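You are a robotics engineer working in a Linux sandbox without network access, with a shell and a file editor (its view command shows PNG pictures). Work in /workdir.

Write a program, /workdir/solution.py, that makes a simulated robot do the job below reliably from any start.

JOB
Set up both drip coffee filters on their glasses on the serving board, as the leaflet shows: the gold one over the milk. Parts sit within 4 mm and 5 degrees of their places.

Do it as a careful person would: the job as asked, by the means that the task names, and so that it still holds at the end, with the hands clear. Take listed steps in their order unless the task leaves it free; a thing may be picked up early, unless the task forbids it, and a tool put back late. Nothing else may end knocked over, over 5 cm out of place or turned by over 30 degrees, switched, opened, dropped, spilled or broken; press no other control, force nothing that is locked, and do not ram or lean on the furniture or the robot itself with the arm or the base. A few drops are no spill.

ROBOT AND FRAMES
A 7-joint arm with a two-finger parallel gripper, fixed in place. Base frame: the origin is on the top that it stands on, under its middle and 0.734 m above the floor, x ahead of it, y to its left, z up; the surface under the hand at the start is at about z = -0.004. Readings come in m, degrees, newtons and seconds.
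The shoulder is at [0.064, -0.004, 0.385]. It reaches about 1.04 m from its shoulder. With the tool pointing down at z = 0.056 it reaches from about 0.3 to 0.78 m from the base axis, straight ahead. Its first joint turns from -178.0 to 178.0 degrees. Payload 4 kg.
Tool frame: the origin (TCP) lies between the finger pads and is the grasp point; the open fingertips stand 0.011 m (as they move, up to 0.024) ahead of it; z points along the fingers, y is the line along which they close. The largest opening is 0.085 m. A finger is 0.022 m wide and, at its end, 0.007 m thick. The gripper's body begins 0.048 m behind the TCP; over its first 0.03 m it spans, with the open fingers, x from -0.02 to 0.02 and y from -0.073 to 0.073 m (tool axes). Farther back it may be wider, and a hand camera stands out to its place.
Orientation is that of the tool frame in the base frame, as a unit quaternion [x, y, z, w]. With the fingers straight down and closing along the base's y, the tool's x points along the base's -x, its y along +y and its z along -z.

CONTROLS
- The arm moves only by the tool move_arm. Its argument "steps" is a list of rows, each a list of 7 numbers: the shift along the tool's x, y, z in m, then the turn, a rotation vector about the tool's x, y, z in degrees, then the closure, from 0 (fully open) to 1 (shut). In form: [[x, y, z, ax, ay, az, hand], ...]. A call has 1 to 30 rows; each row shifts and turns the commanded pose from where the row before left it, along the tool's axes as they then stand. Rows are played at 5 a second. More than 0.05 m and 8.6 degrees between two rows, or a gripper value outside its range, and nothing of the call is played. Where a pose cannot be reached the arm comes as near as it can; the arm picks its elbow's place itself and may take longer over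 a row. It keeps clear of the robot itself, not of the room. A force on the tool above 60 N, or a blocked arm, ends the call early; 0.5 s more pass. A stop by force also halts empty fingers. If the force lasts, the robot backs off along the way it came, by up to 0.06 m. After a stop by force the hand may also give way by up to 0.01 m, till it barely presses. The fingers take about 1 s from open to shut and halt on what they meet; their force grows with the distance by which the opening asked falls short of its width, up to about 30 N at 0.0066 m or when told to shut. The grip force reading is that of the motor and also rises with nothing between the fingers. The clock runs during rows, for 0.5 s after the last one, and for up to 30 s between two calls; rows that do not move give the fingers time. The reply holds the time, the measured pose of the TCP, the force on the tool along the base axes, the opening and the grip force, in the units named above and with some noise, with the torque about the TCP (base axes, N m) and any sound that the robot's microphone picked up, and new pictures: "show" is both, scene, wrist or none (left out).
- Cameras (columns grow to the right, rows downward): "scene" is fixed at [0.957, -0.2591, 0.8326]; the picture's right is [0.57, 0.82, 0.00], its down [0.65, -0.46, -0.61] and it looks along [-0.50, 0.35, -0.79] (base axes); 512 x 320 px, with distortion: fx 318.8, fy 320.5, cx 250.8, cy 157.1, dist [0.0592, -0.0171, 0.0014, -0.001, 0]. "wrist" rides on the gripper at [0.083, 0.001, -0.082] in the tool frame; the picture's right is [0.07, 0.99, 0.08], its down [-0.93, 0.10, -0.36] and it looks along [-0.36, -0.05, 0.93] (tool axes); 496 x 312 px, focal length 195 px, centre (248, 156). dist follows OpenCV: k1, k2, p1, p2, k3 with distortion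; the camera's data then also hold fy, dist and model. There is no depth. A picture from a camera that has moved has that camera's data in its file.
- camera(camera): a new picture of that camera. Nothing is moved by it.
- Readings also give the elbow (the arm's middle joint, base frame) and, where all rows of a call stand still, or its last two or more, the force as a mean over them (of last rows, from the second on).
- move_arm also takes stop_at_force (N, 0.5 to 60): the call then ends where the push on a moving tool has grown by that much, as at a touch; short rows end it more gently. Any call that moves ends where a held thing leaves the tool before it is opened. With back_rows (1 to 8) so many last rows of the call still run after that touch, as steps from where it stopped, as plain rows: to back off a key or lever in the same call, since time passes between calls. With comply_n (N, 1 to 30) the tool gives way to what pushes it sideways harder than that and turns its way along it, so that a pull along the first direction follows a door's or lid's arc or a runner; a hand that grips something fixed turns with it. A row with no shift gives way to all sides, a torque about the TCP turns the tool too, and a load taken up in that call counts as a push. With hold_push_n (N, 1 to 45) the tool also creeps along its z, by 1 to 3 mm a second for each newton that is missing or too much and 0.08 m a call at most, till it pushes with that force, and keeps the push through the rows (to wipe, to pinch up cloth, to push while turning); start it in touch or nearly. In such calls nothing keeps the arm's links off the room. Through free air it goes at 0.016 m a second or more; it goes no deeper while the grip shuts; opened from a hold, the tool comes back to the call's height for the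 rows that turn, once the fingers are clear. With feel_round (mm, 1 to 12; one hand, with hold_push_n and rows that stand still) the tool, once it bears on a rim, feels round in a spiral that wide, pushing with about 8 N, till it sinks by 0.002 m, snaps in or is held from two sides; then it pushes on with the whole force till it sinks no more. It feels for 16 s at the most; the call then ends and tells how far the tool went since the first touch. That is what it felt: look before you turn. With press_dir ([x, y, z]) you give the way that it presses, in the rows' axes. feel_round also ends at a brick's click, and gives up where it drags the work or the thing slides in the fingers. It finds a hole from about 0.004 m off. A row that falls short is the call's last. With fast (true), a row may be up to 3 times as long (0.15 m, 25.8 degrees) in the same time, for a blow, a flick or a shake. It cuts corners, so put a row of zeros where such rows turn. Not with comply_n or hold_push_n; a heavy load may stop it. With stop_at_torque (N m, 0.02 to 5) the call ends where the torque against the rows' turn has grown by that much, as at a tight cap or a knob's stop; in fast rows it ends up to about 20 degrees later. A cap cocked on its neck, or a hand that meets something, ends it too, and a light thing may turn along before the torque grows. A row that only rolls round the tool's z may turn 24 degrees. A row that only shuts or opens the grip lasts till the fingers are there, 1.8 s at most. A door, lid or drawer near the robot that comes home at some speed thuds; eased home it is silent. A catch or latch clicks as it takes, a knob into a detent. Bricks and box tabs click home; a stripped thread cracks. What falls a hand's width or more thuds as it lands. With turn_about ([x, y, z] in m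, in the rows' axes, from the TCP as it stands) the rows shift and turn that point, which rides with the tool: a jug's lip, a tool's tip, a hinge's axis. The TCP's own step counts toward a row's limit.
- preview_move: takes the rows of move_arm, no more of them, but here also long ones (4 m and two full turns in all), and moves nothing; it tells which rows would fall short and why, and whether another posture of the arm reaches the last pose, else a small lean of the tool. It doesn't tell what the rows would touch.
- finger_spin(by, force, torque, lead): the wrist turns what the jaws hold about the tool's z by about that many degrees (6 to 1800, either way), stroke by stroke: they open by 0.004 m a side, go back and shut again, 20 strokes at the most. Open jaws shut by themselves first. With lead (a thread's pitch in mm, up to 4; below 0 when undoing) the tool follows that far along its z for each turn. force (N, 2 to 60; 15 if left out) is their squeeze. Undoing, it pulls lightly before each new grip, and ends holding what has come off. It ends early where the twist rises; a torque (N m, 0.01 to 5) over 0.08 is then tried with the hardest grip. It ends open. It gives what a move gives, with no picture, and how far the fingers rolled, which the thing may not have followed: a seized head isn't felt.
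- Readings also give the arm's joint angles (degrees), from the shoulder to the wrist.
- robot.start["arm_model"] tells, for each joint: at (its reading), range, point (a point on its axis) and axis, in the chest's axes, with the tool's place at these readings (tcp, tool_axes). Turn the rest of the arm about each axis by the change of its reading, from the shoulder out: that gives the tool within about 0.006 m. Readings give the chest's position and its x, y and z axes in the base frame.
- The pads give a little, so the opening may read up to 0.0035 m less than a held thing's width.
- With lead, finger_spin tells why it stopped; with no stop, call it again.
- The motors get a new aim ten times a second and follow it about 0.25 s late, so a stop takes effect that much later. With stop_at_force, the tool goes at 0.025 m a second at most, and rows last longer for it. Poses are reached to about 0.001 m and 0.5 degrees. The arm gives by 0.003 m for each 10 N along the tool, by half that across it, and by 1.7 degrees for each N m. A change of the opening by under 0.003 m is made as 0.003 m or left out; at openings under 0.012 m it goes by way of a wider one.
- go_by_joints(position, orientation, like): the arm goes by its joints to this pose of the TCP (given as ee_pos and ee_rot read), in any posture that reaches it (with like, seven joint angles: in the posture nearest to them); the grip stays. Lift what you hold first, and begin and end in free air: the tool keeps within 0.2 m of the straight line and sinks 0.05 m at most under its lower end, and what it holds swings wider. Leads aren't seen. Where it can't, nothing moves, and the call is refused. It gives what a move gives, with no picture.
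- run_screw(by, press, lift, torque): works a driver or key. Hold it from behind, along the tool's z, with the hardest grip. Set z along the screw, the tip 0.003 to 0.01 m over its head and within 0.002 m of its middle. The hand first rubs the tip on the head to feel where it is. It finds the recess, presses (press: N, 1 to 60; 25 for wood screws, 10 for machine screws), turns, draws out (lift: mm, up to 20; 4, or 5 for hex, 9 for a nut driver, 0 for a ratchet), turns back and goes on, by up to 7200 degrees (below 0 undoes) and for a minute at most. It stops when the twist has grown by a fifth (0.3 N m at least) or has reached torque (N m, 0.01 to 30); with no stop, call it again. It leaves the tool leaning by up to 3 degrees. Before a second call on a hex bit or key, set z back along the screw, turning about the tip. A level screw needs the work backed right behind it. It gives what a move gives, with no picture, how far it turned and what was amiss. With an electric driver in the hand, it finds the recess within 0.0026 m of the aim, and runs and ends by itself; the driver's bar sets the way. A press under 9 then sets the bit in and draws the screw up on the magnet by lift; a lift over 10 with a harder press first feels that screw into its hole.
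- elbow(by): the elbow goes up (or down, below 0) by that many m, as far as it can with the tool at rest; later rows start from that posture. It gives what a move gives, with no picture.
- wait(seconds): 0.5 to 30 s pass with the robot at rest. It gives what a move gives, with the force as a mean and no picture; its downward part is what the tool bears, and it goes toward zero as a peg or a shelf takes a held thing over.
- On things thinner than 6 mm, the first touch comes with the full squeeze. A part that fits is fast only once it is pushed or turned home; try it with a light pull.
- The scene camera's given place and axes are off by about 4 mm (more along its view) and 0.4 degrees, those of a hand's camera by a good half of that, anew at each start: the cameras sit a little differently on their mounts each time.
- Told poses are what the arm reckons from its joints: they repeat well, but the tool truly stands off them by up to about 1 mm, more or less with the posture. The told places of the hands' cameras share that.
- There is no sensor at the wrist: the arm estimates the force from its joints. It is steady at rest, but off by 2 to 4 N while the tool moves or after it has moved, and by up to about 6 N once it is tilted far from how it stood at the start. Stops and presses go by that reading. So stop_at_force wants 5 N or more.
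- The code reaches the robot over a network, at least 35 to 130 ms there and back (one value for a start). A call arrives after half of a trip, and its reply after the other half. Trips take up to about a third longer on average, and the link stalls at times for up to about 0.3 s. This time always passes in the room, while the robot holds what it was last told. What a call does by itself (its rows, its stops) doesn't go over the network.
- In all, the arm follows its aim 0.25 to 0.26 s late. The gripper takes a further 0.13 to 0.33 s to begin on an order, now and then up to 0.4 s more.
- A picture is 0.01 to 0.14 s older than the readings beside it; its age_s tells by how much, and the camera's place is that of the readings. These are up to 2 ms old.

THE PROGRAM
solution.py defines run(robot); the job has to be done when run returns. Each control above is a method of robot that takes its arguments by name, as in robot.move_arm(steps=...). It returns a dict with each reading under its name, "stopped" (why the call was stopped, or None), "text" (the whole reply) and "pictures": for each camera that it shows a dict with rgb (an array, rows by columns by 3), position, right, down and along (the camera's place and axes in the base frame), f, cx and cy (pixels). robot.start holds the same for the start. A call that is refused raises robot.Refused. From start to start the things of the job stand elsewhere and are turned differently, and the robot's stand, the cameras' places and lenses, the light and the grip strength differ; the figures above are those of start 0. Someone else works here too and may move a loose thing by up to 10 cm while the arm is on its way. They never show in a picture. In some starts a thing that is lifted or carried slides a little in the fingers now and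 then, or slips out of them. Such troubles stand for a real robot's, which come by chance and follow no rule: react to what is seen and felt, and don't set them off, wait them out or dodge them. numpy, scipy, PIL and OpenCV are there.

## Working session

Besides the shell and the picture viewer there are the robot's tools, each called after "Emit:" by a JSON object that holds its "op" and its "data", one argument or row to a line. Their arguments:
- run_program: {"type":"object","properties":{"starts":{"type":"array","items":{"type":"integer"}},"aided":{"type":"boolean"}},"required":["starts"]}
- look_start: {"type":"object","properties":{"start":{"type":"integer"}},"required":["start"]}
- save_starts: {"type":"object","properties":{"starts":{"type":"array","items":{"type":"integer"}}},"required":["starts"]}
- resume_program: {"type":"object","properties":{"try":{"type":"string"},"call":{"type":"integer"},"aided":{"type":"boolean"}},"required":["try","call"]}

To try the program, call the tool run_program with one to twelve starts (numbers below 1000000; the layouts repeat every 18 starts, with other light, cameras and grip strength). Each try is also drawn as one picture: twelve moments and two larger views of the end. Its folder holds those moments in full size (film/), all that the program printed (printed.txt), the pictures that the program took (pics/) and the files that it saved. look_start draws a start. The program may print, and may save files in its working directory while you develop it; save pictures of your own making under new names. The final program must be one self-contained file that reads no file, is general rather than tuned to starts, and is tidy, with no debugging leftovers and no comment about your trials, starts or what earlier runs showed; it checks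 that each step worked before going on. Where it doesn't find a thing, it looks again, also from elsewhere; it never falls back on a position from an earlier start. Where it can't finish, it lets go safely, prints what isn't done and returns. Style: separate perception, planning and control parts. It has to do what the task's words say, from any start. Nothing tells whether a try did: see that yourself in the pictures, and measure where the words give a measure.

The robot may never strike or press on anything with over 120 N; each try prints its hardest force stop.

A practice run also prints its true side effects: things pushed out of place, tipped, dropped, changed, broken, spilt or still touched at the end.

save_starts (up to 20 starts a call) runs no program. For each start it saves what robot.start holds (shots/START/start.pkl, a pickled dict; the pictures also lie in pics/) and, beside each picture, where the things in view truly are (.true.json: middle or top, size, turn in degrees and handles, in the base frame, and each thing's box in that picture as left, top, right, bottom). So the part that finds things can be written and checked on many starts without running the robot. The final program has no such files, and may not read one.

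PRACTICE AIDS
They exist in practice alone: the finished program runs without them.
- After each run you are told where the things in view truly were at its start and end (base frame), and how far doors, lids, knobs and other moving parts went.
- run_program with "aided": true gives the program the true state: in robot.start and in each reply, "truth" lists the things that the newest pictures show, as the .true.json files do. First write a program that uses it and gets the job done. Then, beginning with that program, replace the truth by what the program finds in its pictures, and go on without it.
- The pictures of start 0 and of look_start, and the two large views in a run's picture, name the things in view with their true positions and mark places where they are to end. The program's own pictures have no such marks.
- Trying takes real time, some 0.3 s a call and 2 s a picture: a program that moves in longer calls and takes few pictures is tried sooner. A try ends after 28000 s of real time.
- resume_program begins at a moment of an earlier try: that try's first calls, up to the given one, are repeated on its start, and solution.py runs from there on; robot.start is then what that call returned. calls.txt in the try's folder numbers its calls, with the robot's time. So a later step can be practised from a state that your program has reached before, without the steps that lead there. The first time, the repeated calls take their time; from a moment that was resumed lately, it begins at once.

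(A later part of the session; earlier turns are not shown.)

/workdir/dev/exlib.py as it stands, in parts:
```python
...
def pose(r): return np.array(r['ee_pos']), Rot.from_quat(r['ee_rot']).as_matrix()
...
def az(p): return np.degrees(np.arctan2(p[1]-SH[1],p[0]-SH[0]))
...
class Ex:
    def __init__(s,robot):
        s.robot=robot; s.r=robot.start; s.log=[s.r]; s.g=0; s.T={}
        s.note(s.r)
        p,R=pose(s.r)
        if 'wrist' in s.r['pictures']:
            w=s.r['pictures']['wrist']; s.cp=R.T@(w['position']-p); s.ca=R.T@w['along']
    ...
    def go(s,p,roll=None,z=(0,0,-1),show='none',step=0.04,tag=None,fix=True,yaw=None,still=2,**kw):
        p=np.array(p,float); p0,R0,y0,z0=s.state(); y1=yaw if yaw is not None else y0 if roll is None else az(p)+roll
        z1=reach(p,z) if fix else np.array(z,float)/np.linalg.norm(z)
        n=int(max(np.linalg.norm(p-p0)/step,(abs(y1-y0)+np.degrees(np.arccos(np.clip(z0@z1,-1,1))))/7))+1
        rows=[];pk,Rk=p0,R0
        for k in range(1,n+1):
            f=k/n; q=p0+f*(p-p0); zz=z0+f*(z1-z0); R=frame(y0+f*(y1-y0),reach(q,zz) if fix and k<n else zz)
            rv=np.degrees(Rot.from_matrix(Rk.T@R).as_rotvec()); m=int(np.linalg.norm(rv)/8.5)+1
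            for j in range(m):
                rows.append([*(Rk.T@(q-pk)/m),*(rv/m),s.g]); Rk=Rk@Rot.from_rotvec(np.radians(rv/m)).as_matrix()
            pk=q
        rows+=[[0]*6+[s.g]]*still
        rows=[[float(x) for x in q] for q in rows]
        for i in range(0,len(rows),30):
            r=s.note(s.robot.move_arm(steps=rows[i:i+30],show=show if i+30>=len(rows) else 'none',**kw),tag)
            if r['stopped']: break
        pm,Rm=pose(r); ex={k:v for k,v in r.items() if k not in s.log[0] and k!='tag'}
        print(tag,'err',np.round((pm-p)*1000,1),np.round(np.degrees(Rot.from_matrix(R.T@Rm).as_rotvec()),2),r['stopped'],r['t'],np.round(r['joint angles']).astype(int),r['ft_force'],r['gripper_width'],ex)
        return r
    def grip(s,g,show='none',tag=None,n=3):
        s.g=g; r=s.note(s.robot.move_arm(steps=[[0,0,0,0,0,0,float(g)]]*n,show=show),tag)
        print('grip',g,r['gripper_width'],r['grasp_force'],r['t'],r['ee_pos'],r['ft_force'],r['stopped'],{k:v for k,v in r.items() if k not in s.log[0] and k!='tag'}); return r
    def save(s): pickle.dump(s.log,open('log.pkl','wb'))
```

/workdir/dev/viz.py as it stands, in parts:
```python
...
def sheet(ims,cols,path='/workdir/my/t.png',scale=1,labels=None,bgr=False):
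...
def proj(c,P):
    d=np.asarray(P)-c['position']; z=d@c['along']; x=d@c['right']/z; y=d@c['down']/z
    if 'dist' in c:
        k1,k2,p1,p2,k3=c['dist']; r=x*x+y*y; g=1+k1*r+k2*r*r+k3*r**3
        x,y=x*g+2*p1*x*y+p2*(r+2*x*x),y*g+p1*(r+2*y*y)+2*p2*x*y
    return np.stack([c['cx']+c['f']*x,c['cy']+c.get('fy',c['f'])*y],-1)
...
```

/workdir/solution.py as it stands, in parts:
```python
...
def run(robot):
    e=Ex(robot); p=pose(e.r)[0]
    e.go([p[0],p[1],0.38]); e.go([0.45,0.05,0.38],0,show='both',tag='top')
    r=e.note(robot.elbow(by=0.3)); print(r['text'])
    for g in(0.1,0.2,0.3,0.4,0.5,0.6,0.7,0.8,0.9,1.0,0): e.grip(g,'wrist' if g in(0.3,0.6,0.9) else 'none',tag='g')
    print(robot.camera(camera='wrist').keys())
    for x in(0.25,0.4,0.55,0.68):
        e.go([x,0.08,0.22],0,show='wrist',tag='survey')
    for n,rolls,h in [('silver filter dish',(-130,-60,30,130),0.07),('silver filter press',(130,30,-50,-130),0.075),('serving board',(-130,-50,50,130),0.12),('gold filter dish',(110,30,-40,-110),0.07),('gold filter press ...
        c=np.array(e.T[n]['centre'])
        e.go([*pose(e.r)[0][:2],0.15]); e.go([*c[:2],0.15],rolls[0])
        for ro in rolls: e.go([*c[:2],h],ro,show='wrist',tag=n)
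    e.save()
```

View /workdir/my/t.png

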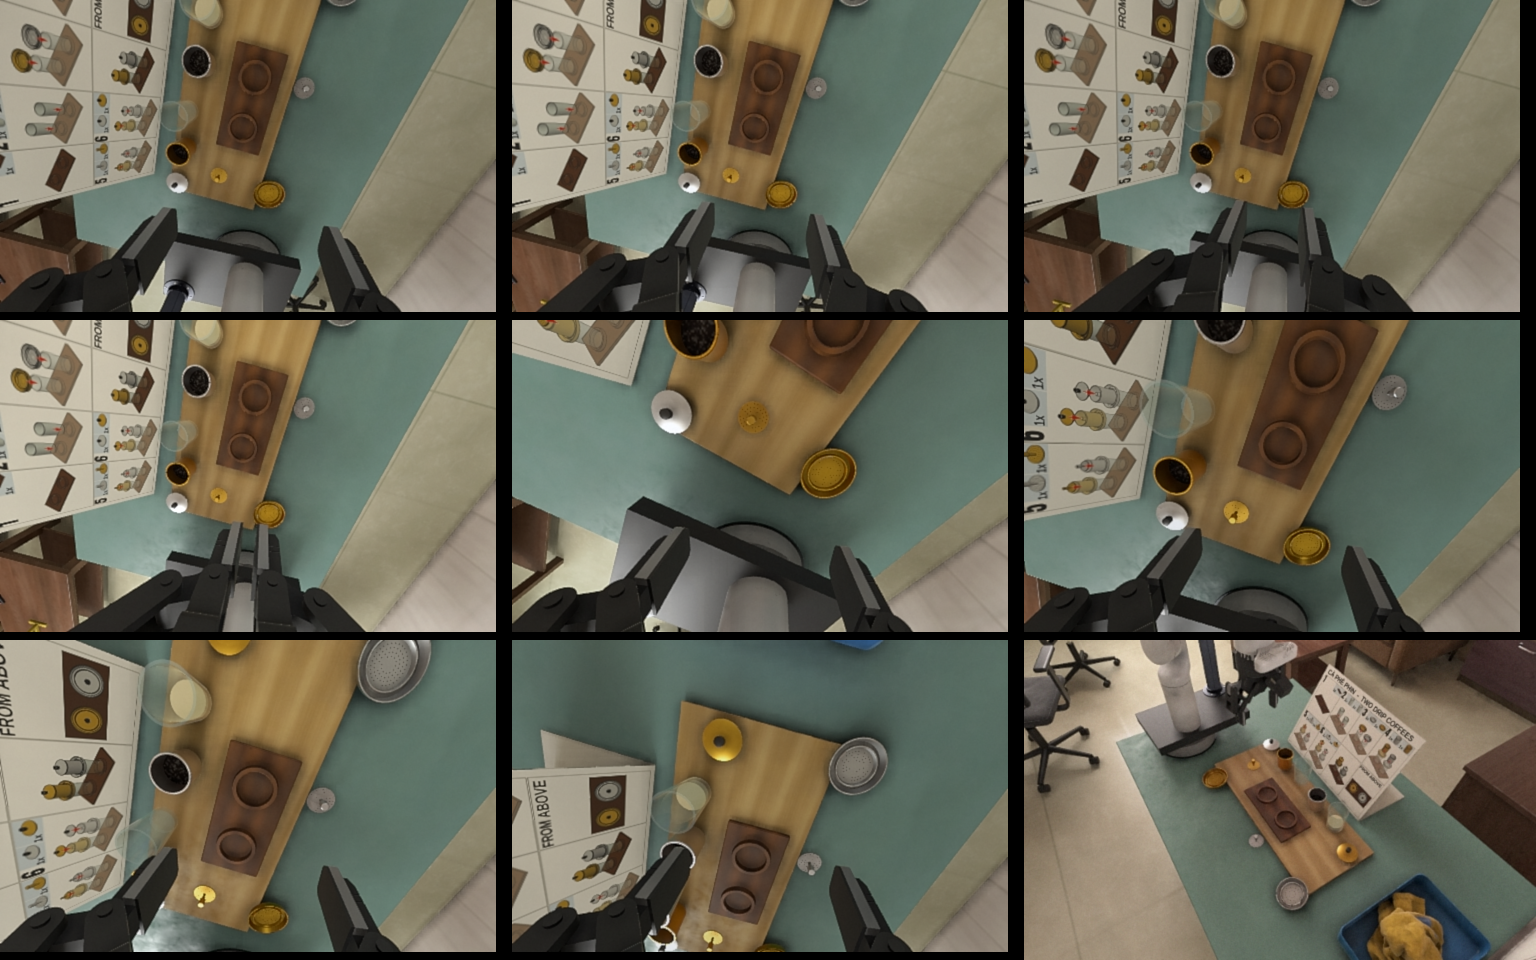

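View /workdir/my/t2.png

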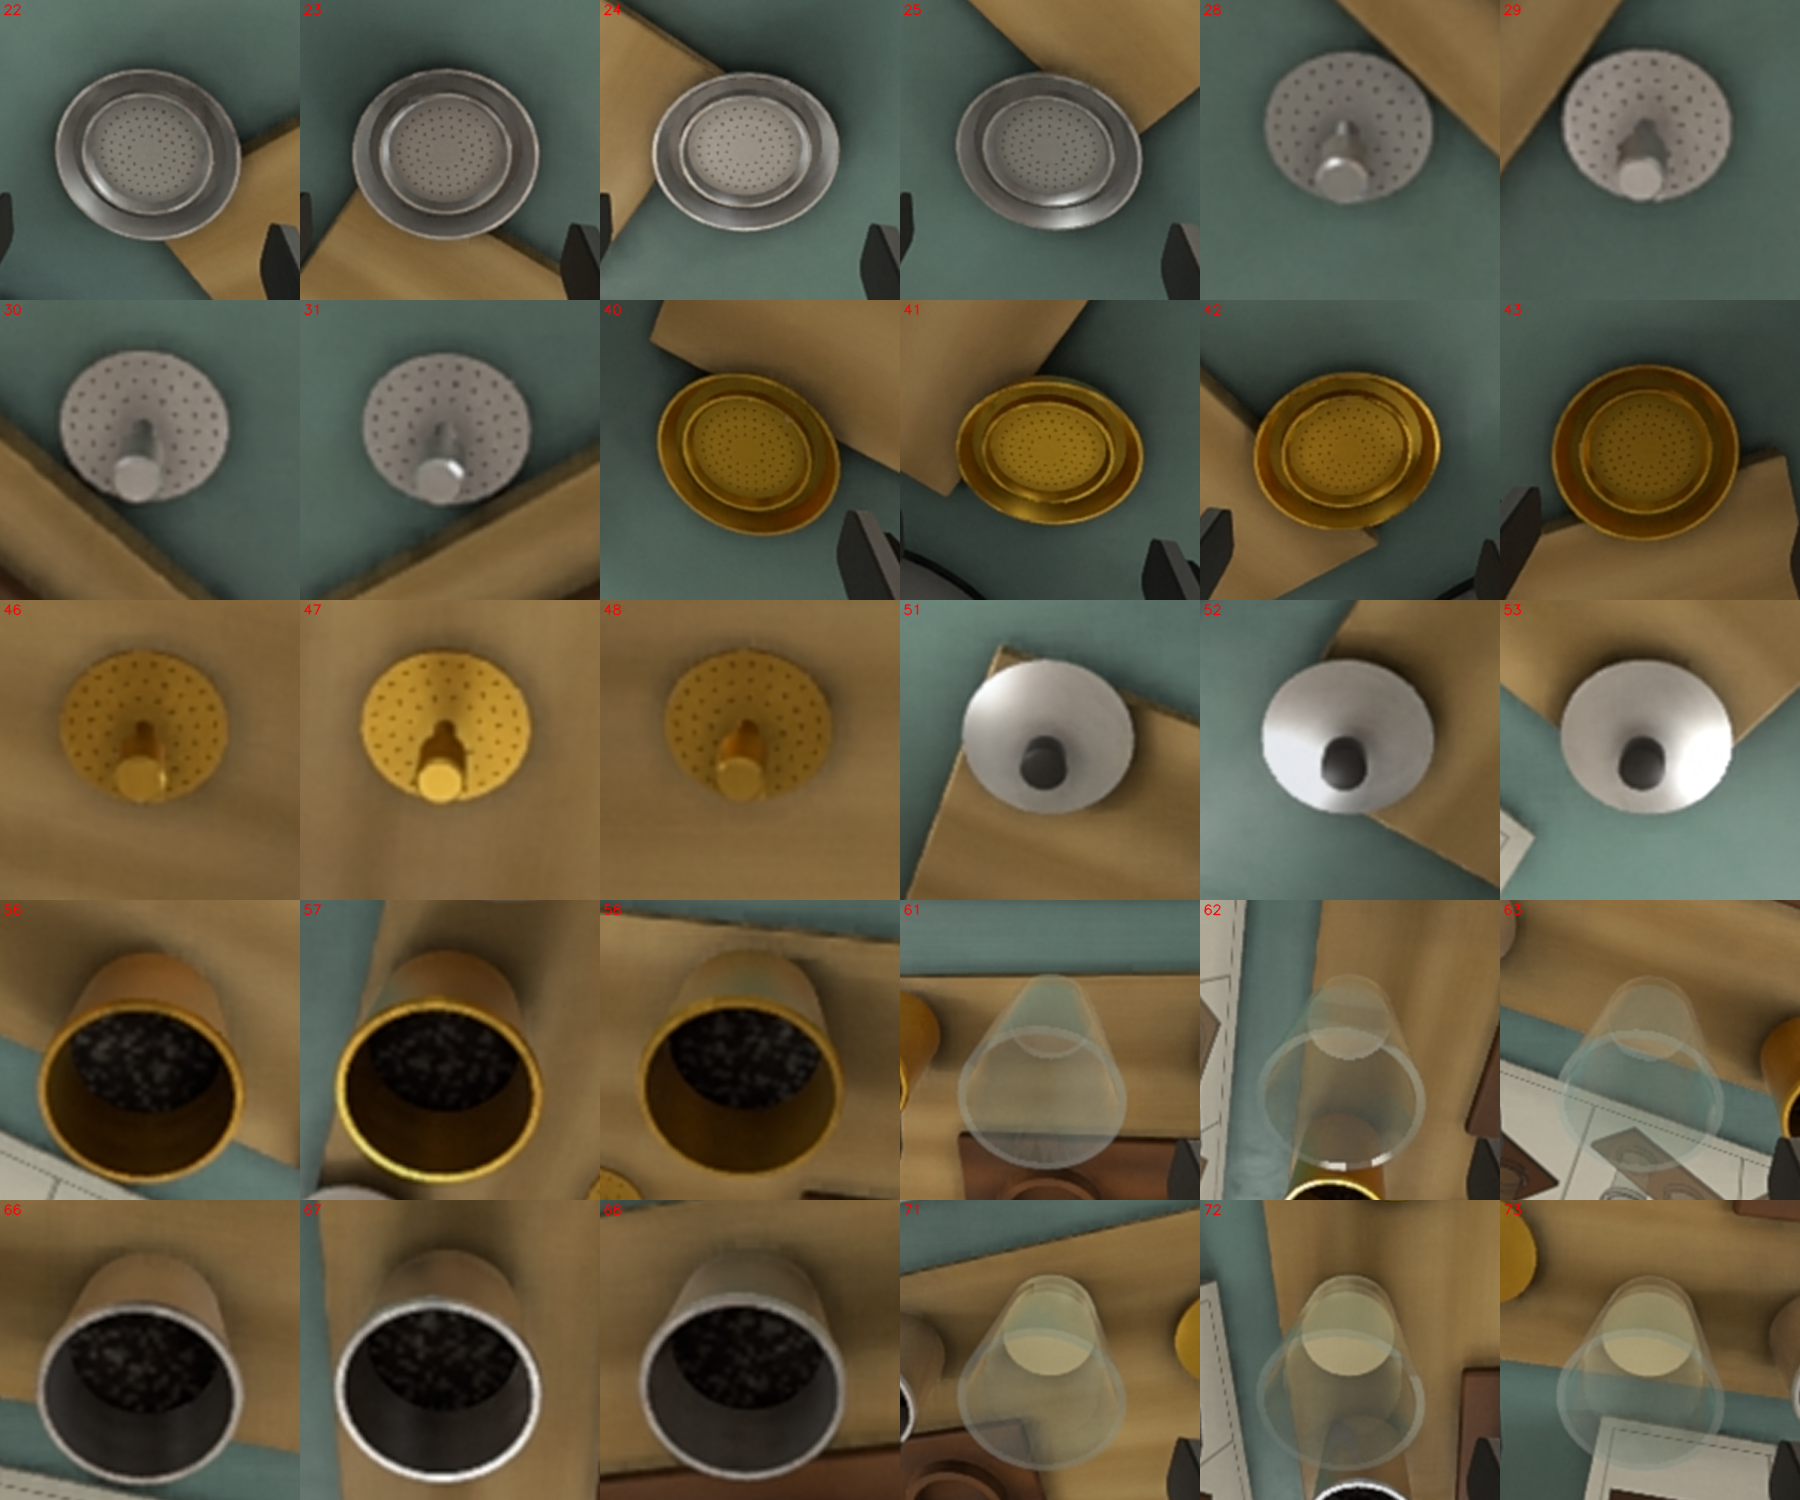

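```bash
cd /workdir/dev; cat > geo.py <<'E'
from viz import *
from scipy.spatial.transform import Rotation as Rot
from scipy.optimize import least_squares
def corr(c,e):
    R=np.stack([c['right'],c['down'],c['along']],1); R2=R@Rot.from_rotvec(e[3:]).as_matrix()
    return dict(c,position=c['position']+R@e[:3],right=R2[:,0],down=R2[:,1],along=R2[:,2],cx=c['cx']-.5,cy=c['cy']-.5)
def circ(q,r,h,th):
    R=Rot.from_rotvec([q[3],q[4],0]).as_matrix()
    return q[:3]+np.stack([r*np.cos(th),r*np.sin(th),h+0*th],-1)@R.T
def samp(im,u): 
    return cv2.remap(im,u[...,0].astype('f4'),u[...,1].astype('f4'),cv2.INTER_CUBIC,borderMode=cv2.BORDER_REPLICATE)
TH=np.linspace(0,2*np.pi,72,endpoint=False)
def normals(c,q,r,h):
    u=proj(c,circ(q,r,h,TH)); t=proj(c,circ(q,r,h,TH+1e-3))-u; n=np.stack([-t[:,1],t[:,0]],1); return u,n/np.linalg.norm(n,axis=1)[:,None]
def edges(c,q,r,h,w,kind):
    u,n=normals(c,q,r,h); s=np.arange(-w-2,w+2.01,.25)
    P=samp(np.sqrt(c['rgb'].astype('f4')),u[:,None]+n[:,None]*s[None,:,None])
    if kind=='e': g=np.linalg.norm(P[:,10:-6]-P[:,6:-10],axis=2)
    elif kind=='+': g=(P[:,10:-6]-P[:,6:-10]).sum(2)
    elif kind=='-': g=-(P[:,10:-6]-P[:,6:-10]).sum(2)
    else: g=np.minimum((P[:,8:-8]-P[:,2:-14]).sum(2),(P[:,8:-8]-P[:,14:-2]).sum(2))
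    k=g.argmax(1); return u+n*s[8:-8][k][:,None],n
def rhmap(cams,q,rs,hs):
    M=np.zeros((len(hs),len(rs)))
    for c in cams:
        im=np.sqrt(c['rgb'].astype('f4'))
        for i,h in enumerate(hs):
            U=np.array([normals(c,q,r,h) for r in rs]); u,n=U[:,0],U[:,1]
            g=np.linalg.norm(samp(im,u+.5*n)-samp(im,u-.5*n),axis=2)
            M[i]+=np.minimum(g,1.0).mean(1)
    return M/len(cams)
if __name__=='__main__':
    L=pickle.load(open('../runs/004_start0/log.pkl','rb'))
    T={t['name']:t for t in L[0]['truth']}
    V={n:[r['pictures']['wrist'] for r in L if r.get('tag')==n] for n in T}
    O=[]
    for n in T:
        c=np.array(T[n]['centre']); top=T[n]['foot_top_z'][1]; ft=T[n]['foot_top_z'][0]
        if 'chamber' in n: O.append([n,V[n],[*c[:2],top,0,0,.0255],'+'])
        if 'press' in n: O.append([n,V[n],[*c[:2],ft+.002,0,0,.022],'e'])
        if 'lid' in n: O.append([n,V[n],[*c[:2],ft+.006,0,0,.0295],'e'])
        if 'dish' in n: O.append([n,V[n],[c[0],c[1]-.001,c[2]+.0085,0.1,0,.0415],'r'])
        if 'glass' in n: O.append([n,V[n],[*c[:2],top,0,0,.029],'r'])
        if 'serving' in n:
            for sg in(-1,1): O.append([n+str(sg),V[n],[c[0]+sg*.055,c[1]-sg*.003,top,0,0,.027],'+'])
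    x=np.concatenate([np.zeros(6)]+[o[2] for o in O])
    for w in(7,5,4,3,2,1.5,1.5):
        E=[[edges(corr(c,x[:6]),x[6+6*i:11+6*i],x[11+6*i],0,w,o[3]) for c in o[1]] for i,o in enumerate(O)]
        def f(x):
            R=[x[:3]/.003,x[3:6]/.004]
            for i,o in enumerate(O):
                if 'dish' not in o[0]: R.append(x[9+6*i:11+6*i]*3000)
                for c,(u,n) in zip(o[1],E[i]): R.append(((proj(corr(c,x[:6]),circ(x[6+6*i:11+6*i],x[11+6*i],0,TH))-u)*n).sum(1))
            return np.concatenate(R)
        s=least_squares(f,x,loss='soft_l1',f_scale=.3,x_scale=.001,max_nfev=8); x=s.x
    print('cam',np.round(x[:3]*1000,2),np.round(np.degrees(x[3:6]),2),np.median(abs(s.fun)))
    ims=[]
    for i,o in enumerate(O):
        q=x[6+6*i:12+6*i]; print(o[0],np.round(q[:3]*1000,1),np.round(np.degrees(q[3:5]),1),round(q[5]*1000,2))
    pickle.dump((x,O),open('geo.pkl','wb'))
E
time python3 geo.py; cat > geo2.py <<'E'
from geo import *
x,O=pickle.load(open('geo.pkl','rb'))
ims=[];lab=[]
for i,o in enumerate(O):
    n=o[0]
    if n in('gold filter press','gold filter lid','serving board1','gold filter chamber'): continue
    lo,hi=(-90,5) if 'glass' in n else (-62,5) if 'chamber' in n else (-22,5) if 'dish' in n or 'board' in n else (-8,32)
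    st=1 if hi-lo>50 else .5
    rs=np.arange(1,46,.25);hs=np.arange(hi,lo,-st)
    M=rhmap([corr(c,x[:6]) for c in o[1]],x[6+6*i:11+6*i],rs/1e3,hs/1e3)
    im=cv2.applyColorMap((M/M.max()*255).astype('u1'),cv2.COLORMAP_INFERNO); k=10; kz=8/st if st==1 else 16
    im=cv2.resize(im,(int(len(rs)*.25*k),int(len(hs)*st*kz)),interpolation=cv2.INTER_CUBIC)
    for r in range(5,46,5):
        X=int((r-1+.125)*k); im[::4,X]=255; cv2.putText(im,str(r),(X+1,30),0,.4,(255,255,255))
    for h in range(-90,35,5):
        Y=int((hi-h+st/2)*kz)
        if 0<=Y<len(im): im[Y,::4]=255; cv2.putText(im,str(h),(0,Y-1),0,.4,(255,255,255))
    ims.append(im);lab.append(n)
sheet(ims,4,labels=lab,bgr=True)
E
time python3 geo2.py
```

```text
cam [ 2.03 -0.34  0.22] [-0.13 -0.26 -0.03] 0.2411802511857875
milk glass [630.1 193.3  90. ] [-0. -0.] 28.94
gold filter dish [259.  -15.2  17. ] [ 6.2 -0.6] 40.91
gold filter chamber [340.8 217.5  64.5] [-0. -0.] 25.4
gold filter press [281.  125.1  11.5] [-0.  0.] 21.89
gold filter lid [721.2 160.3  17.2] [-0.  0.] 29.35
plain glass [431.3 221.7  90.2] [-0.  0.] 28.81
silver filter dish [725.1 -39.   17. ] [6.4 0. ] 40.65
silver filter chamber [538.5 194.7  65.1] [-0. -0.] 25.23
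silver filter press [533.5 -27.6   1.2] [0. 0.] 22.12
silver filter lid [234.2 233.1  16.8] [0. 0.] 29.53
serving board-1 [421.7  87.4  27.3] [ 0. -0.] 27.7
serving board1 [531.9  81.3  27.9] [ 0. -0.] 27.25
real	0m5.057s
user	0m8.657s
sys	0m0.168s

real	0m21.834s
user	0m21.945s
sys	0m0.068s
```

View /workdir/my/t.png

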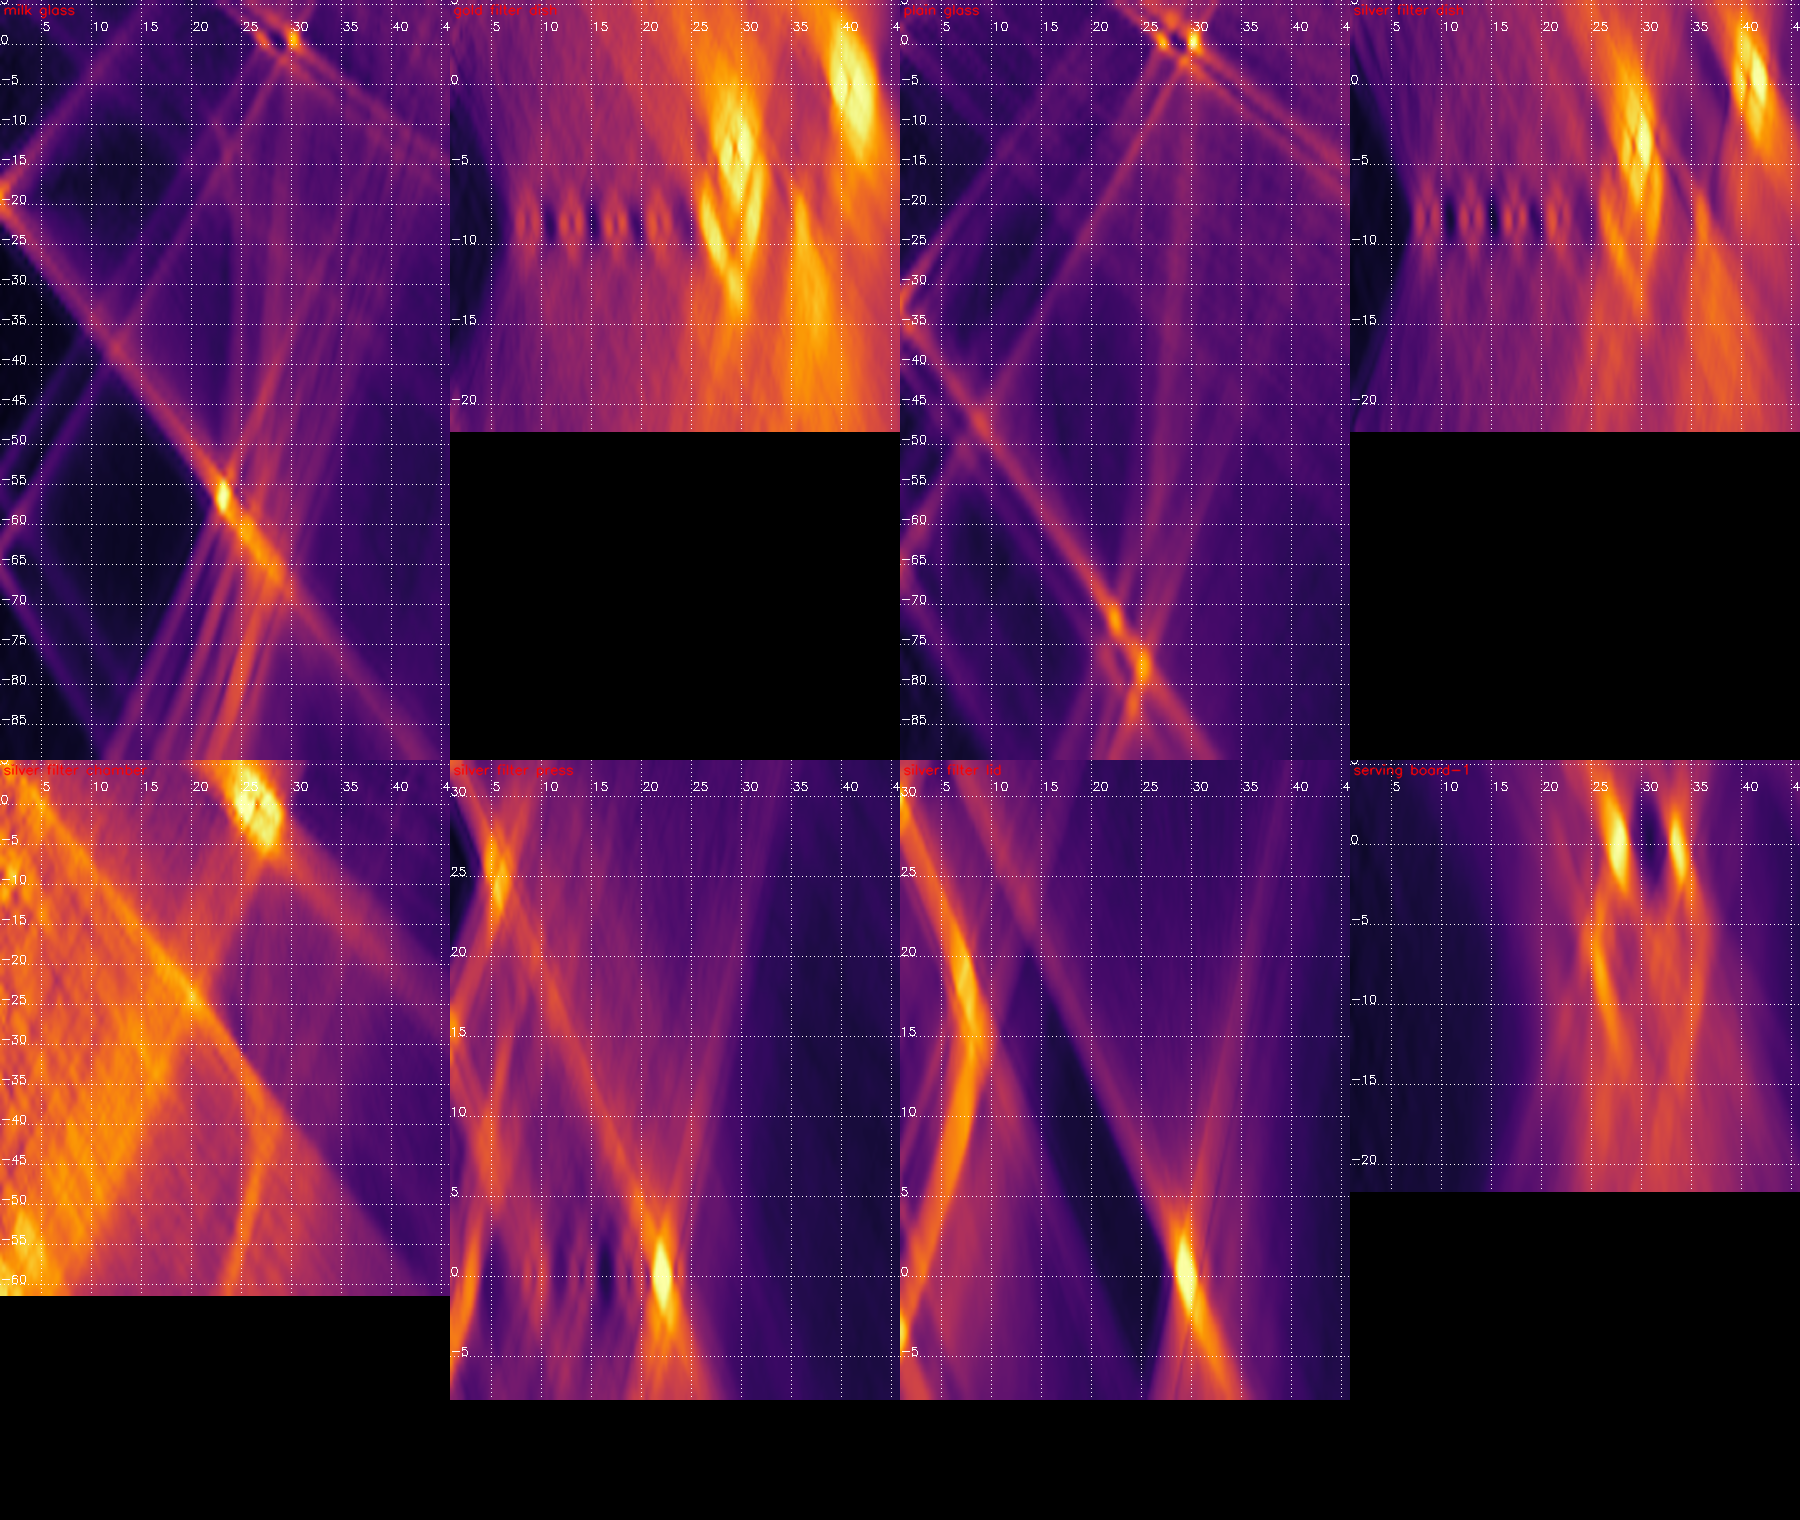

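```bash
cd /workdir; sed -i "s/if k not in s.log\[0\] and k!='tag'/if k not in s.log[0] and k not in('tag','mean force') and 'allow' not in k/g" dev/exlib.py; cat dev/exlib.py - > solution.py <<'E'
def run(robot):
    e=Ex(robot); p=pose(e.r)[0]
    def ud(a): return np.array([np.cos(np.radians(a)),np.sin(np.radians(a)),0])
    Z=np.array([0,0,1.])
    t=e.T['silver filter dish']; c=np.array(t['centre']); s=t['size'][0]/0.084; top=t['foot_top_z'][1]
    e.go([*c[:2],0.2],0); 
    for ro in(-100,0,90): e.go([*c[:2],0.08],ro,show='wrist',tag='look')
    c=np.array(e.T['silver filter dish']['centre'])
    a=az(c)+180; u=ud(a); b=np.radians(28); z=-np.cos(b)*Z-np.sin(b)*u
    P=np.array([*c[:2],top-0.0005])+0.041*s*u+z*(0.007-0.024)
    e.g=1-0.014/0.085
    e.go(P-0.04*z,yaw=a-90,z=z,show='wrist',tag='pre')
    e.go(P,z=z,step=0.003,stop_at_force=6,show='both',tag='at')
    e.grip(1,'both','shut')
    e.go(P+0.05*Z,z=z,step=0.01,show='both',tag='lift'); print(e.T['silver filter dish'])
    e.go(P+0.25*Z,z=z)
    sc=robot.start['pictures']['scene']; Q=sc['position']+0.24*sc['along']+0.06*Z; a2=az(Q)+180; u2=ud(a2)
    for bb in(28,45,70):
        b2=np.radians(bb); z2=-np.cos(b2)*Z-np.sin(b2)*u2
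        e.go(Q+0.04*u2-0.0*Z,yaw=a2-90,z=z2,show='both',tag='show'); print(e.T['silver filter dish'])
    e.go(P+0.25*Z,yaw=a-90,z=z); e.go(P+0.01*Z,z=z); e.go(P-0.004*Z,z=z,step=0.001,stop_at_force=5,show='wrist',tag='down')
    e.grip(1-0.014/0.085); e.go(P-0.04*z,z=z,show='wrist',tag='left'); print(e.T['silver filter dish'])
    t=e.T['silver filter press']; c=np.array(t['centre']); top=t['foot_top_z'][1]
    e.go([*c[:2],0.1],90,show='wrist',tag='lookp');c=np.array(e.T['silver filter press']['centre']); e.grip(1-0.03/0.085)
    P=np.array([*c[:2],top-0.012+0.024]); e.go(P,step=0.004,stop_at_force=6); e.grip(1,'wrist','shut'); e.go(P+0.25*Z,show='wrist',tag='lift'); print(e.T['silver filter press'])
    b2=np.radians(20); z2=-np.cos(b2)*Z-np.sin(b2)*u2
    e.go(Q+0.03*u2+0.02*Z,0,z=z2,show='both',tag='show')
    e.go(P+0.25*Z,90); e.go(P+0.01*Z); e.go(P-0.004*Z,step=0.001,stop_at_force=5); e.grip(0.7); e.go(P+0.1*Z)
    e.go([0.3,-0.2,0.2],0,show='wrist'); t=e.T['silver filter lid']; c=np.array(t['centre']); top=t['foot_top_z'][1]
    e.go([*c[:2],0.15],0); e.go([*c[:2],0.09],0,show='wrist',tag='lookl');c=np.array(e.T['silver filter lid']['centre'])
    P=np.array([*c[:2],top-0.009+0.024]); e.go(P,step=0.004,stop_at_force=6); e.grip(1,'wrist','shut'); e.go(P+0.25*Z,show='wrist',tag='lift'); print(e.T['silver filter lid'])
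    e.go([0.5,-0.1,0.3],0)
    for bb in(20,50):
        b2=np.radians(bb); z2=-np.cos(b2)*Z-np.sin(b2)*u2
        e.go(Q+0.03*u2+0.02*Z,0,z=z2,show='both',tag='show')
    e.save(); print(' '*1500)
E
```

```text
(no output)
```

Emit:
{"op": "run_program", "data": {
  "starts": [6],
  "aided": true
}}

```text
start 6: the program ran to its end; ended at 101 s after 37 calls; force stops 0; side effects: phin dish silver on the floor; phin lid silver is still touched; picture: runs/005_start6/film.png
truly, at the start (base frame, m): milk glass middle [0.371, -0.33, 0.053], turned 104.0 degrees; gold filter dish middle [0.173, -0.17, 0.019], turned 67.0 degrees; gold filter chamber middle [0.559, -0.297, 0.04], turned 38.0 degrees; gold filter press middle [0.253, -0.206, 0.026], turned 156.0 degrees; gold filter lid middle [0.712, -0.313, 0.021], turned -96.0 degrees; plain glass middle [0.288, -0.355, 0.053], turned -112.0 degrees; silver filter dish middle [0.644, -0.148, 0.019], turned 132.0 degrees; silver filter chamber middle [0.463, -0.31, 0.04], turned -2.0 degrees; silver filter press middle [0.562, -0.156, 0.026], turned -153.0 degrees; silver filter lid middle [0.178, -0.283, 0.025], turned 160.0 degrees; serving board middle [0.411, -0.19, 0.02], turned -174.0 degrees; coffee work board middle [0.415, -0.228, 0.005], turned -174.0 degrees; leaflet middle [0.388, -0.511, 0.132], turned -174.0 degrees
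truly, at the end (base frame, m): milk glass middle [0.371, -0.33, 0.053], turned 104.0 degrees; gold filter dish middle [0.173, -0.17, 0.019], turned 67.0 degrees; gold filter chamber middle [0.559, -0.297, 0.04], turned 38.0 degrees; gold filter press middle [0.253, -0.206, 0.026], turned 156.0 degrees; gold filter lid middle [0.712, -0.313, 0.021], turned -96.0 degrees; plain glass middle [0.288, -0.355, 0.053], turned -112.0 degrees; silver filter chamber middle [0.463, -0.31, 0.04], turned -2.0 degrees; silver filter press middle [0.625, 0.072, 0.014], turned -167.0 degrees; silver filter lid middle [0.875, 0.217, 0.401], turned -113.0 degrees
0 [ -18   55   80  133  112  -60 -106] [-0.7, 0.7, -1.0] 0.0258 {}
lookl err [ 0.   0.3 -0.1] [-0.06  0.32 -0.21] None 85.4 [-22  62  70 135  98 -57 -97] [-0.1, -0.2, 0.9] 0.0258 {}
None err [-0.5  0.4  0.2] [-0.13  0.22  0.  ] None 88.2 [-24  68  66 135  90 -57 -93] [0.3, 0.0, 1.3] 0.0258 {}
grip 1 0.0156 40.7 90.0 [0.1786, -0.2832, 0.055] [0.0, 0.1, 0.2] None {}
lift err [-0.7  0.8 -0.4] [-0.03  0.16  0.  ] None 92.5 [  -2   40  104  121  139  -75 -124] [0.9, -0.1, -0.5] 0.0153 {}
{'name': 'silver filter lid', 'centre': [0.177, -0.282, 0.275], 'size': [0.062, 0.062, 0.029], 'yaw': 156.0, 'tilt': 0, 'foot_top_z': [0.26, 0.29]}
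None err [ 0.9 -0.6  0.5] [-0.21  0.14  0.05] None 95.5 [  33   52   90   96  128  -86 -131] [0.4, -1.1, -0.5] 0.0153 {}
show err [ 0.9 -1.2  1.8] [ 0.22 -0.11  0.12] None 99.1 [  26   62   78   22  105  -80 -168] [-1.6, -0.2, 1.2] 0.0153 {}
show err [-0.2 -0.7 -0.5] [-0.23 -0.02  0.19] None 100.9 [  45   58   79   65   92  -54 -138] [-1.6, 0.0, 2.0] 0.0153 {}
```

```bash
cd /workdir; cut -c1-200 runs/005_start6/printed.txt | head -70; cd dev;  python3 -c "
from viz import *
L=pickle.load(open('../runs/005_start6/log.pkl','rb'))
S=[(i,r) for i,r in enumerate(L) if r.get('tag') in('pre','at','shut','lift','left') and r['pictures']]
S2=[(i,r) for i,r in enumerate(L) if r.get('tag') in('show',)]
sheet([r['pictures']['wrist']['rgb'] for i,r in S]+[r['pictures']['scene']['rgb'] for i,r in S2],3,labels=[(i,r['tag']) for i,r in S+S2])
"
```

```text
None err [-0.2  0.  -0.3] [ 0.23 -0.03  0.03] None 5.8 [-17  50  -5  67   4  63  -2] [-1.1, -0.1, -0.5] 0.0853 {}
look err [ 0.  -0.3 -0.2] [ 0.23  0.28 -0.14] None 9.8 [ -5  61  18  72 -20  51 -87] [0.4, 0.9, -0.5] 0.0853 {}
look err [ 0.2  0.  -0.4] [-0.03 -0.23  0.03] None 13.8 [-17  60  -6  70   6  50  -4] [-0.5, -0.3, -1.2] 0.0853 {}
look err [-0.2  0.2  0. ] [-0.23  0.11 -0.  ] None 17.4 [-27  63 -27  70  31  53  71] [0.8, 0.4, -1.3] 0.0853 {}
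pre err [-0.4 -0.1  0.7] [ 0.23  0.14 -0.22] None 19.8 [ -1  50  19 118  39 -20  45] [-0.9, -1.5, -0.1] 0.0136 {}
at err [-0.4 -0.2 -0.6] [-0.25 -0.21 -0.03] None 23.6 [  0  57  20 114  36 -23  46] [-0.7, -0.5, 2.9] 0.0136 {}
grip 1 0.0041 36.8 25.5 [0.595, -0.1353, 0.042] [-1.9, -0.2, 0.9] None {}
lift err [-0.2 -1.1 -0.3] [0.21 0.12 0.1 ] None 27.7 [ -4  49  15 115  42 -15  43] [-0.7, -0.3, 1.5] 0.0041 {}
{'name': 'silver filter dish', 'centre': [0.643, -0.149, 0.077], 'size': [0.088, 0.086, 0.018], 'yaw': 133.0, 'tilt': 11, 'foot_top_z': [0.057, 0.097]}
None err [-0.9  0.5  0.3] [0.21 0.12 0.03] None 29.9 [-38  28 -33 106  38  26  57] [-0.3, -0.3, 0.5] 0.0031 {}
show err [-0.3  0.5 -0.5] [-0.19 -0.35 -0.12] None 33.4 [  9  59 -38  23  38  73  82] [-0.5, -1.4, 2.1] 0.0031 {}
{'name': 'silver filter dish', 'centre': [0.893, 0.223, 0.386], 'size': [0.088, 0.086, 0.018], 'yaw': 158.0, 'tilt': 14, 'foot_top_z': [0.363, 0.41]}
show err [ 0.2 -0.2  0.9] [-0.29 -0.09 -0.01] None 35.1 [ -1  48 -38  60  47  38  63] [-1.6, -1.2, 2.5] 0.0031 {}
{'name': 'silver filter dish', 'centre': [0.895, 0.223, 0.402], 'size': [0.088, 0.086, 0.018], 'yaw': 155.0, 'tilt': 30, 'foot_top_z': [0.364, 0.441]}
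show err [ 0.3 -0.1 -0. ] [0.38 0.24 0.03] None 37.7 [ 37  45  39  89  37 -26  33] [-3.6, -1.3, 1.6] 0.0031 {}
{'name': 'silver filter dish', 'centre': [0.89, 0.222, 0.424], 'size': [0.088, 0.086, 0.018], 'yaw': 144.0, 'tilt': 55, 'foot_top_z': [0.369, 0.478]}
None err [162.8 226.8  71.1] [-26.07  16.68 -13.26] stopped in row 4: the held thing left the tool; the commanded pose is now the measured one 39.3 [ 22  32  24 101  61 -15  20] [-3.1, -1.7, 1.8] 0.0 
None err [ 0.3 -0.1 -0.8] [-0.24 -0.17  0.13] None 42.5 [ 11  60  37 115  53 -32  41] [0.0, -0.6, 2.4] 0.0 {}
down err [0.5 0.7 0.9] [0.18 0.21 0.21] None 46.4 [ 10  62  36 114  52 -32  41] [-1.3, -0.6, 2.5] 0.0 {}
grip 0.8352941176470589 0.0139 0.1 48.0 [0.5951, -0.1348, 0.0393] [-1.4, -0.5, 2.6] None {}
left err [ 0.2  0.3 -0.1] [ 0.16 -0.05 -0.28] None 49.4 [ 12  56  38 119  56 -31  40] [-1.6, -0.2, 0.9] 0.0139 {}
{'name': 'silver filter dish', 'centre': [1.269, 0.092, -0.722], 'size': [0.088, 0.086, 0.018], 'yaw': 127.0, 'tilt': 0, 'foot_top_z': [-0.731, -0.713]}
lookp err [-0.6 -0.4  0.2] [-0.07  0.09 -0.27] None 52.6 [  9  59  48  91 128 -54 -50] [-0.1, -0.1, -1.5] 0.0139 {}
grip 0.6470588235294118 0.0299 0.0 54.2 [0.5614, -0.1564, 0.1001] [0.0, 0.0, -1.4] None {}
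None err [-0.1  0.   0.3] [-0.07  0.09  0.  ] None 57.6 [  8  64  45  91 125 -50 -48] [-0.9, 1.2, 0.9] 0.0299 {}
grip 1 0.0122 41.0 59.4 [0.5619, -0.156, 0.0533] [-1.1, 1.2, 0.9] None {}
lift err [-0.2  0.7  0.7] [ 0.11 -0.34  0.09] None 61.8 [ 14  44  59  80 143 -77 -61] [0.1, 1.1, -0.4] 0.0122 {}
{'name': 'silver filter press', 'centre': [0.562, -0.156, 0.276], 'size': [0.046, 0.046, 0.03], 'yaw': -153.0, 'tilt': 0, 'foot_top_z': [0.26, 0.291]}
show err [ 1.  -0.5  0.9] [-0.02  0.08  0.05] None 65.5 [  26   60   69   24  114  -78 -168] [-0.7, -0.2, -0.1] 0.0119 {}
None err [41.6 52.6 16.9] [-3.48  2.99  8.25] stopped in row 12: the held thing left the tool; the commanded pose is now the measured one 68.3 [ 19  45  62  77 137 -79 -73] [-0.3, -1.4, 0.2] 0.0 {'hea
None err [-0.2 -0.4  0. ] [0.1  0.06 0.06] None 70.8 [ 10  64  49  91 122 -54 -55] [0.3, -0.9, 0.0] 0.0 {}
None err [-0.1  0.2  0.7] [ 0.1   0.06 -0.  ] None 74.8 [ 10  66  48  91 121 -53 -55] [-0.2, 0.1, 0.8] 0.0 {}
grip 0.7 0.0258 0.1 76.6 [0.5619, -0.1557, 0.0497] [-0.1, 0.0, 0.8] None {}
None err [-0.4  0.2 -0.1] [-0.13 -0.22  0.  ] None 78.2 [ 13  56  55  90 129 -62 -60] [-0.4, 0.2, -0.1] 0.0258 {}
None err [-0.3  0.3 -1.6] [ 0.32 -0.12  0.18] None 82.2 [  14   48   85  130  123  -62 -114] [0.5, 0.6, -1.6] 0.0258 {}
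None err [ 0.4 -1.3  0.6] [-0.16 -0.03 -0.21] None 84.0 [ -18   55   80  133  112  -60 -106] [-0.7, 0.7, -1.0] 0.0258 {}
lookl err [ 0.   0.3 -0.1] [-0.06  0.32 -0.21] None 85.4 [-22  62  70 135  98 -57 -97] [-0.1, -0.2, 0.9] 0.0258 {}
None err [-0.5  0.4  0.2] [-0.13  0.22  0.  ] None 88.2 [-24  68  66 135  90 -57 -93] [0.3, 0.0, 1.3] 0.0258 {}
grip 1 0.0156 40.7 90.0 [0.1786, -0.2832, 0.055] [0.0, 0.1, 0.2] None {}
lift err [-0.7  0.8 -0.4] [-0.03  0.16  0.  ] None 92.5 [  -2   40  104  121  139  -75 -124] [0.9, -0.1, -0.5] 0.0153 {}
{'name': 'silver filter lid', 'centre': [0.177, -0.282, 0.275], 'size': [0.062, 0.062, 0.029], 'yaw': 156.0, 'tilt': 0, 'foot_top_z': [0.26, 0.29]}
None err [ 0.9 -0.6  0.5] [-0.21  0.14  0.05] None 95.5 [  33   52   90   96  128  -86 -131] [0.4, -1.1, -0.5] 0.0153 {}
show err [ 0.9 -1.2  1.8] [ 0.22 -0.11  0.12] None 99.1 [  26   62   78   22  105  -80 -168] [-1.6, -0.2, 1.2] 0.0153 {}
show err [-0.2 -0.7 -0.5] [-0.23 -0.02  0.19] None 100.9 [  45   58   79   65   92  -54 -138] [-1.6, 0.0, 2.0] 0.0153 {}
                                                                                                                                                                                                        
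```

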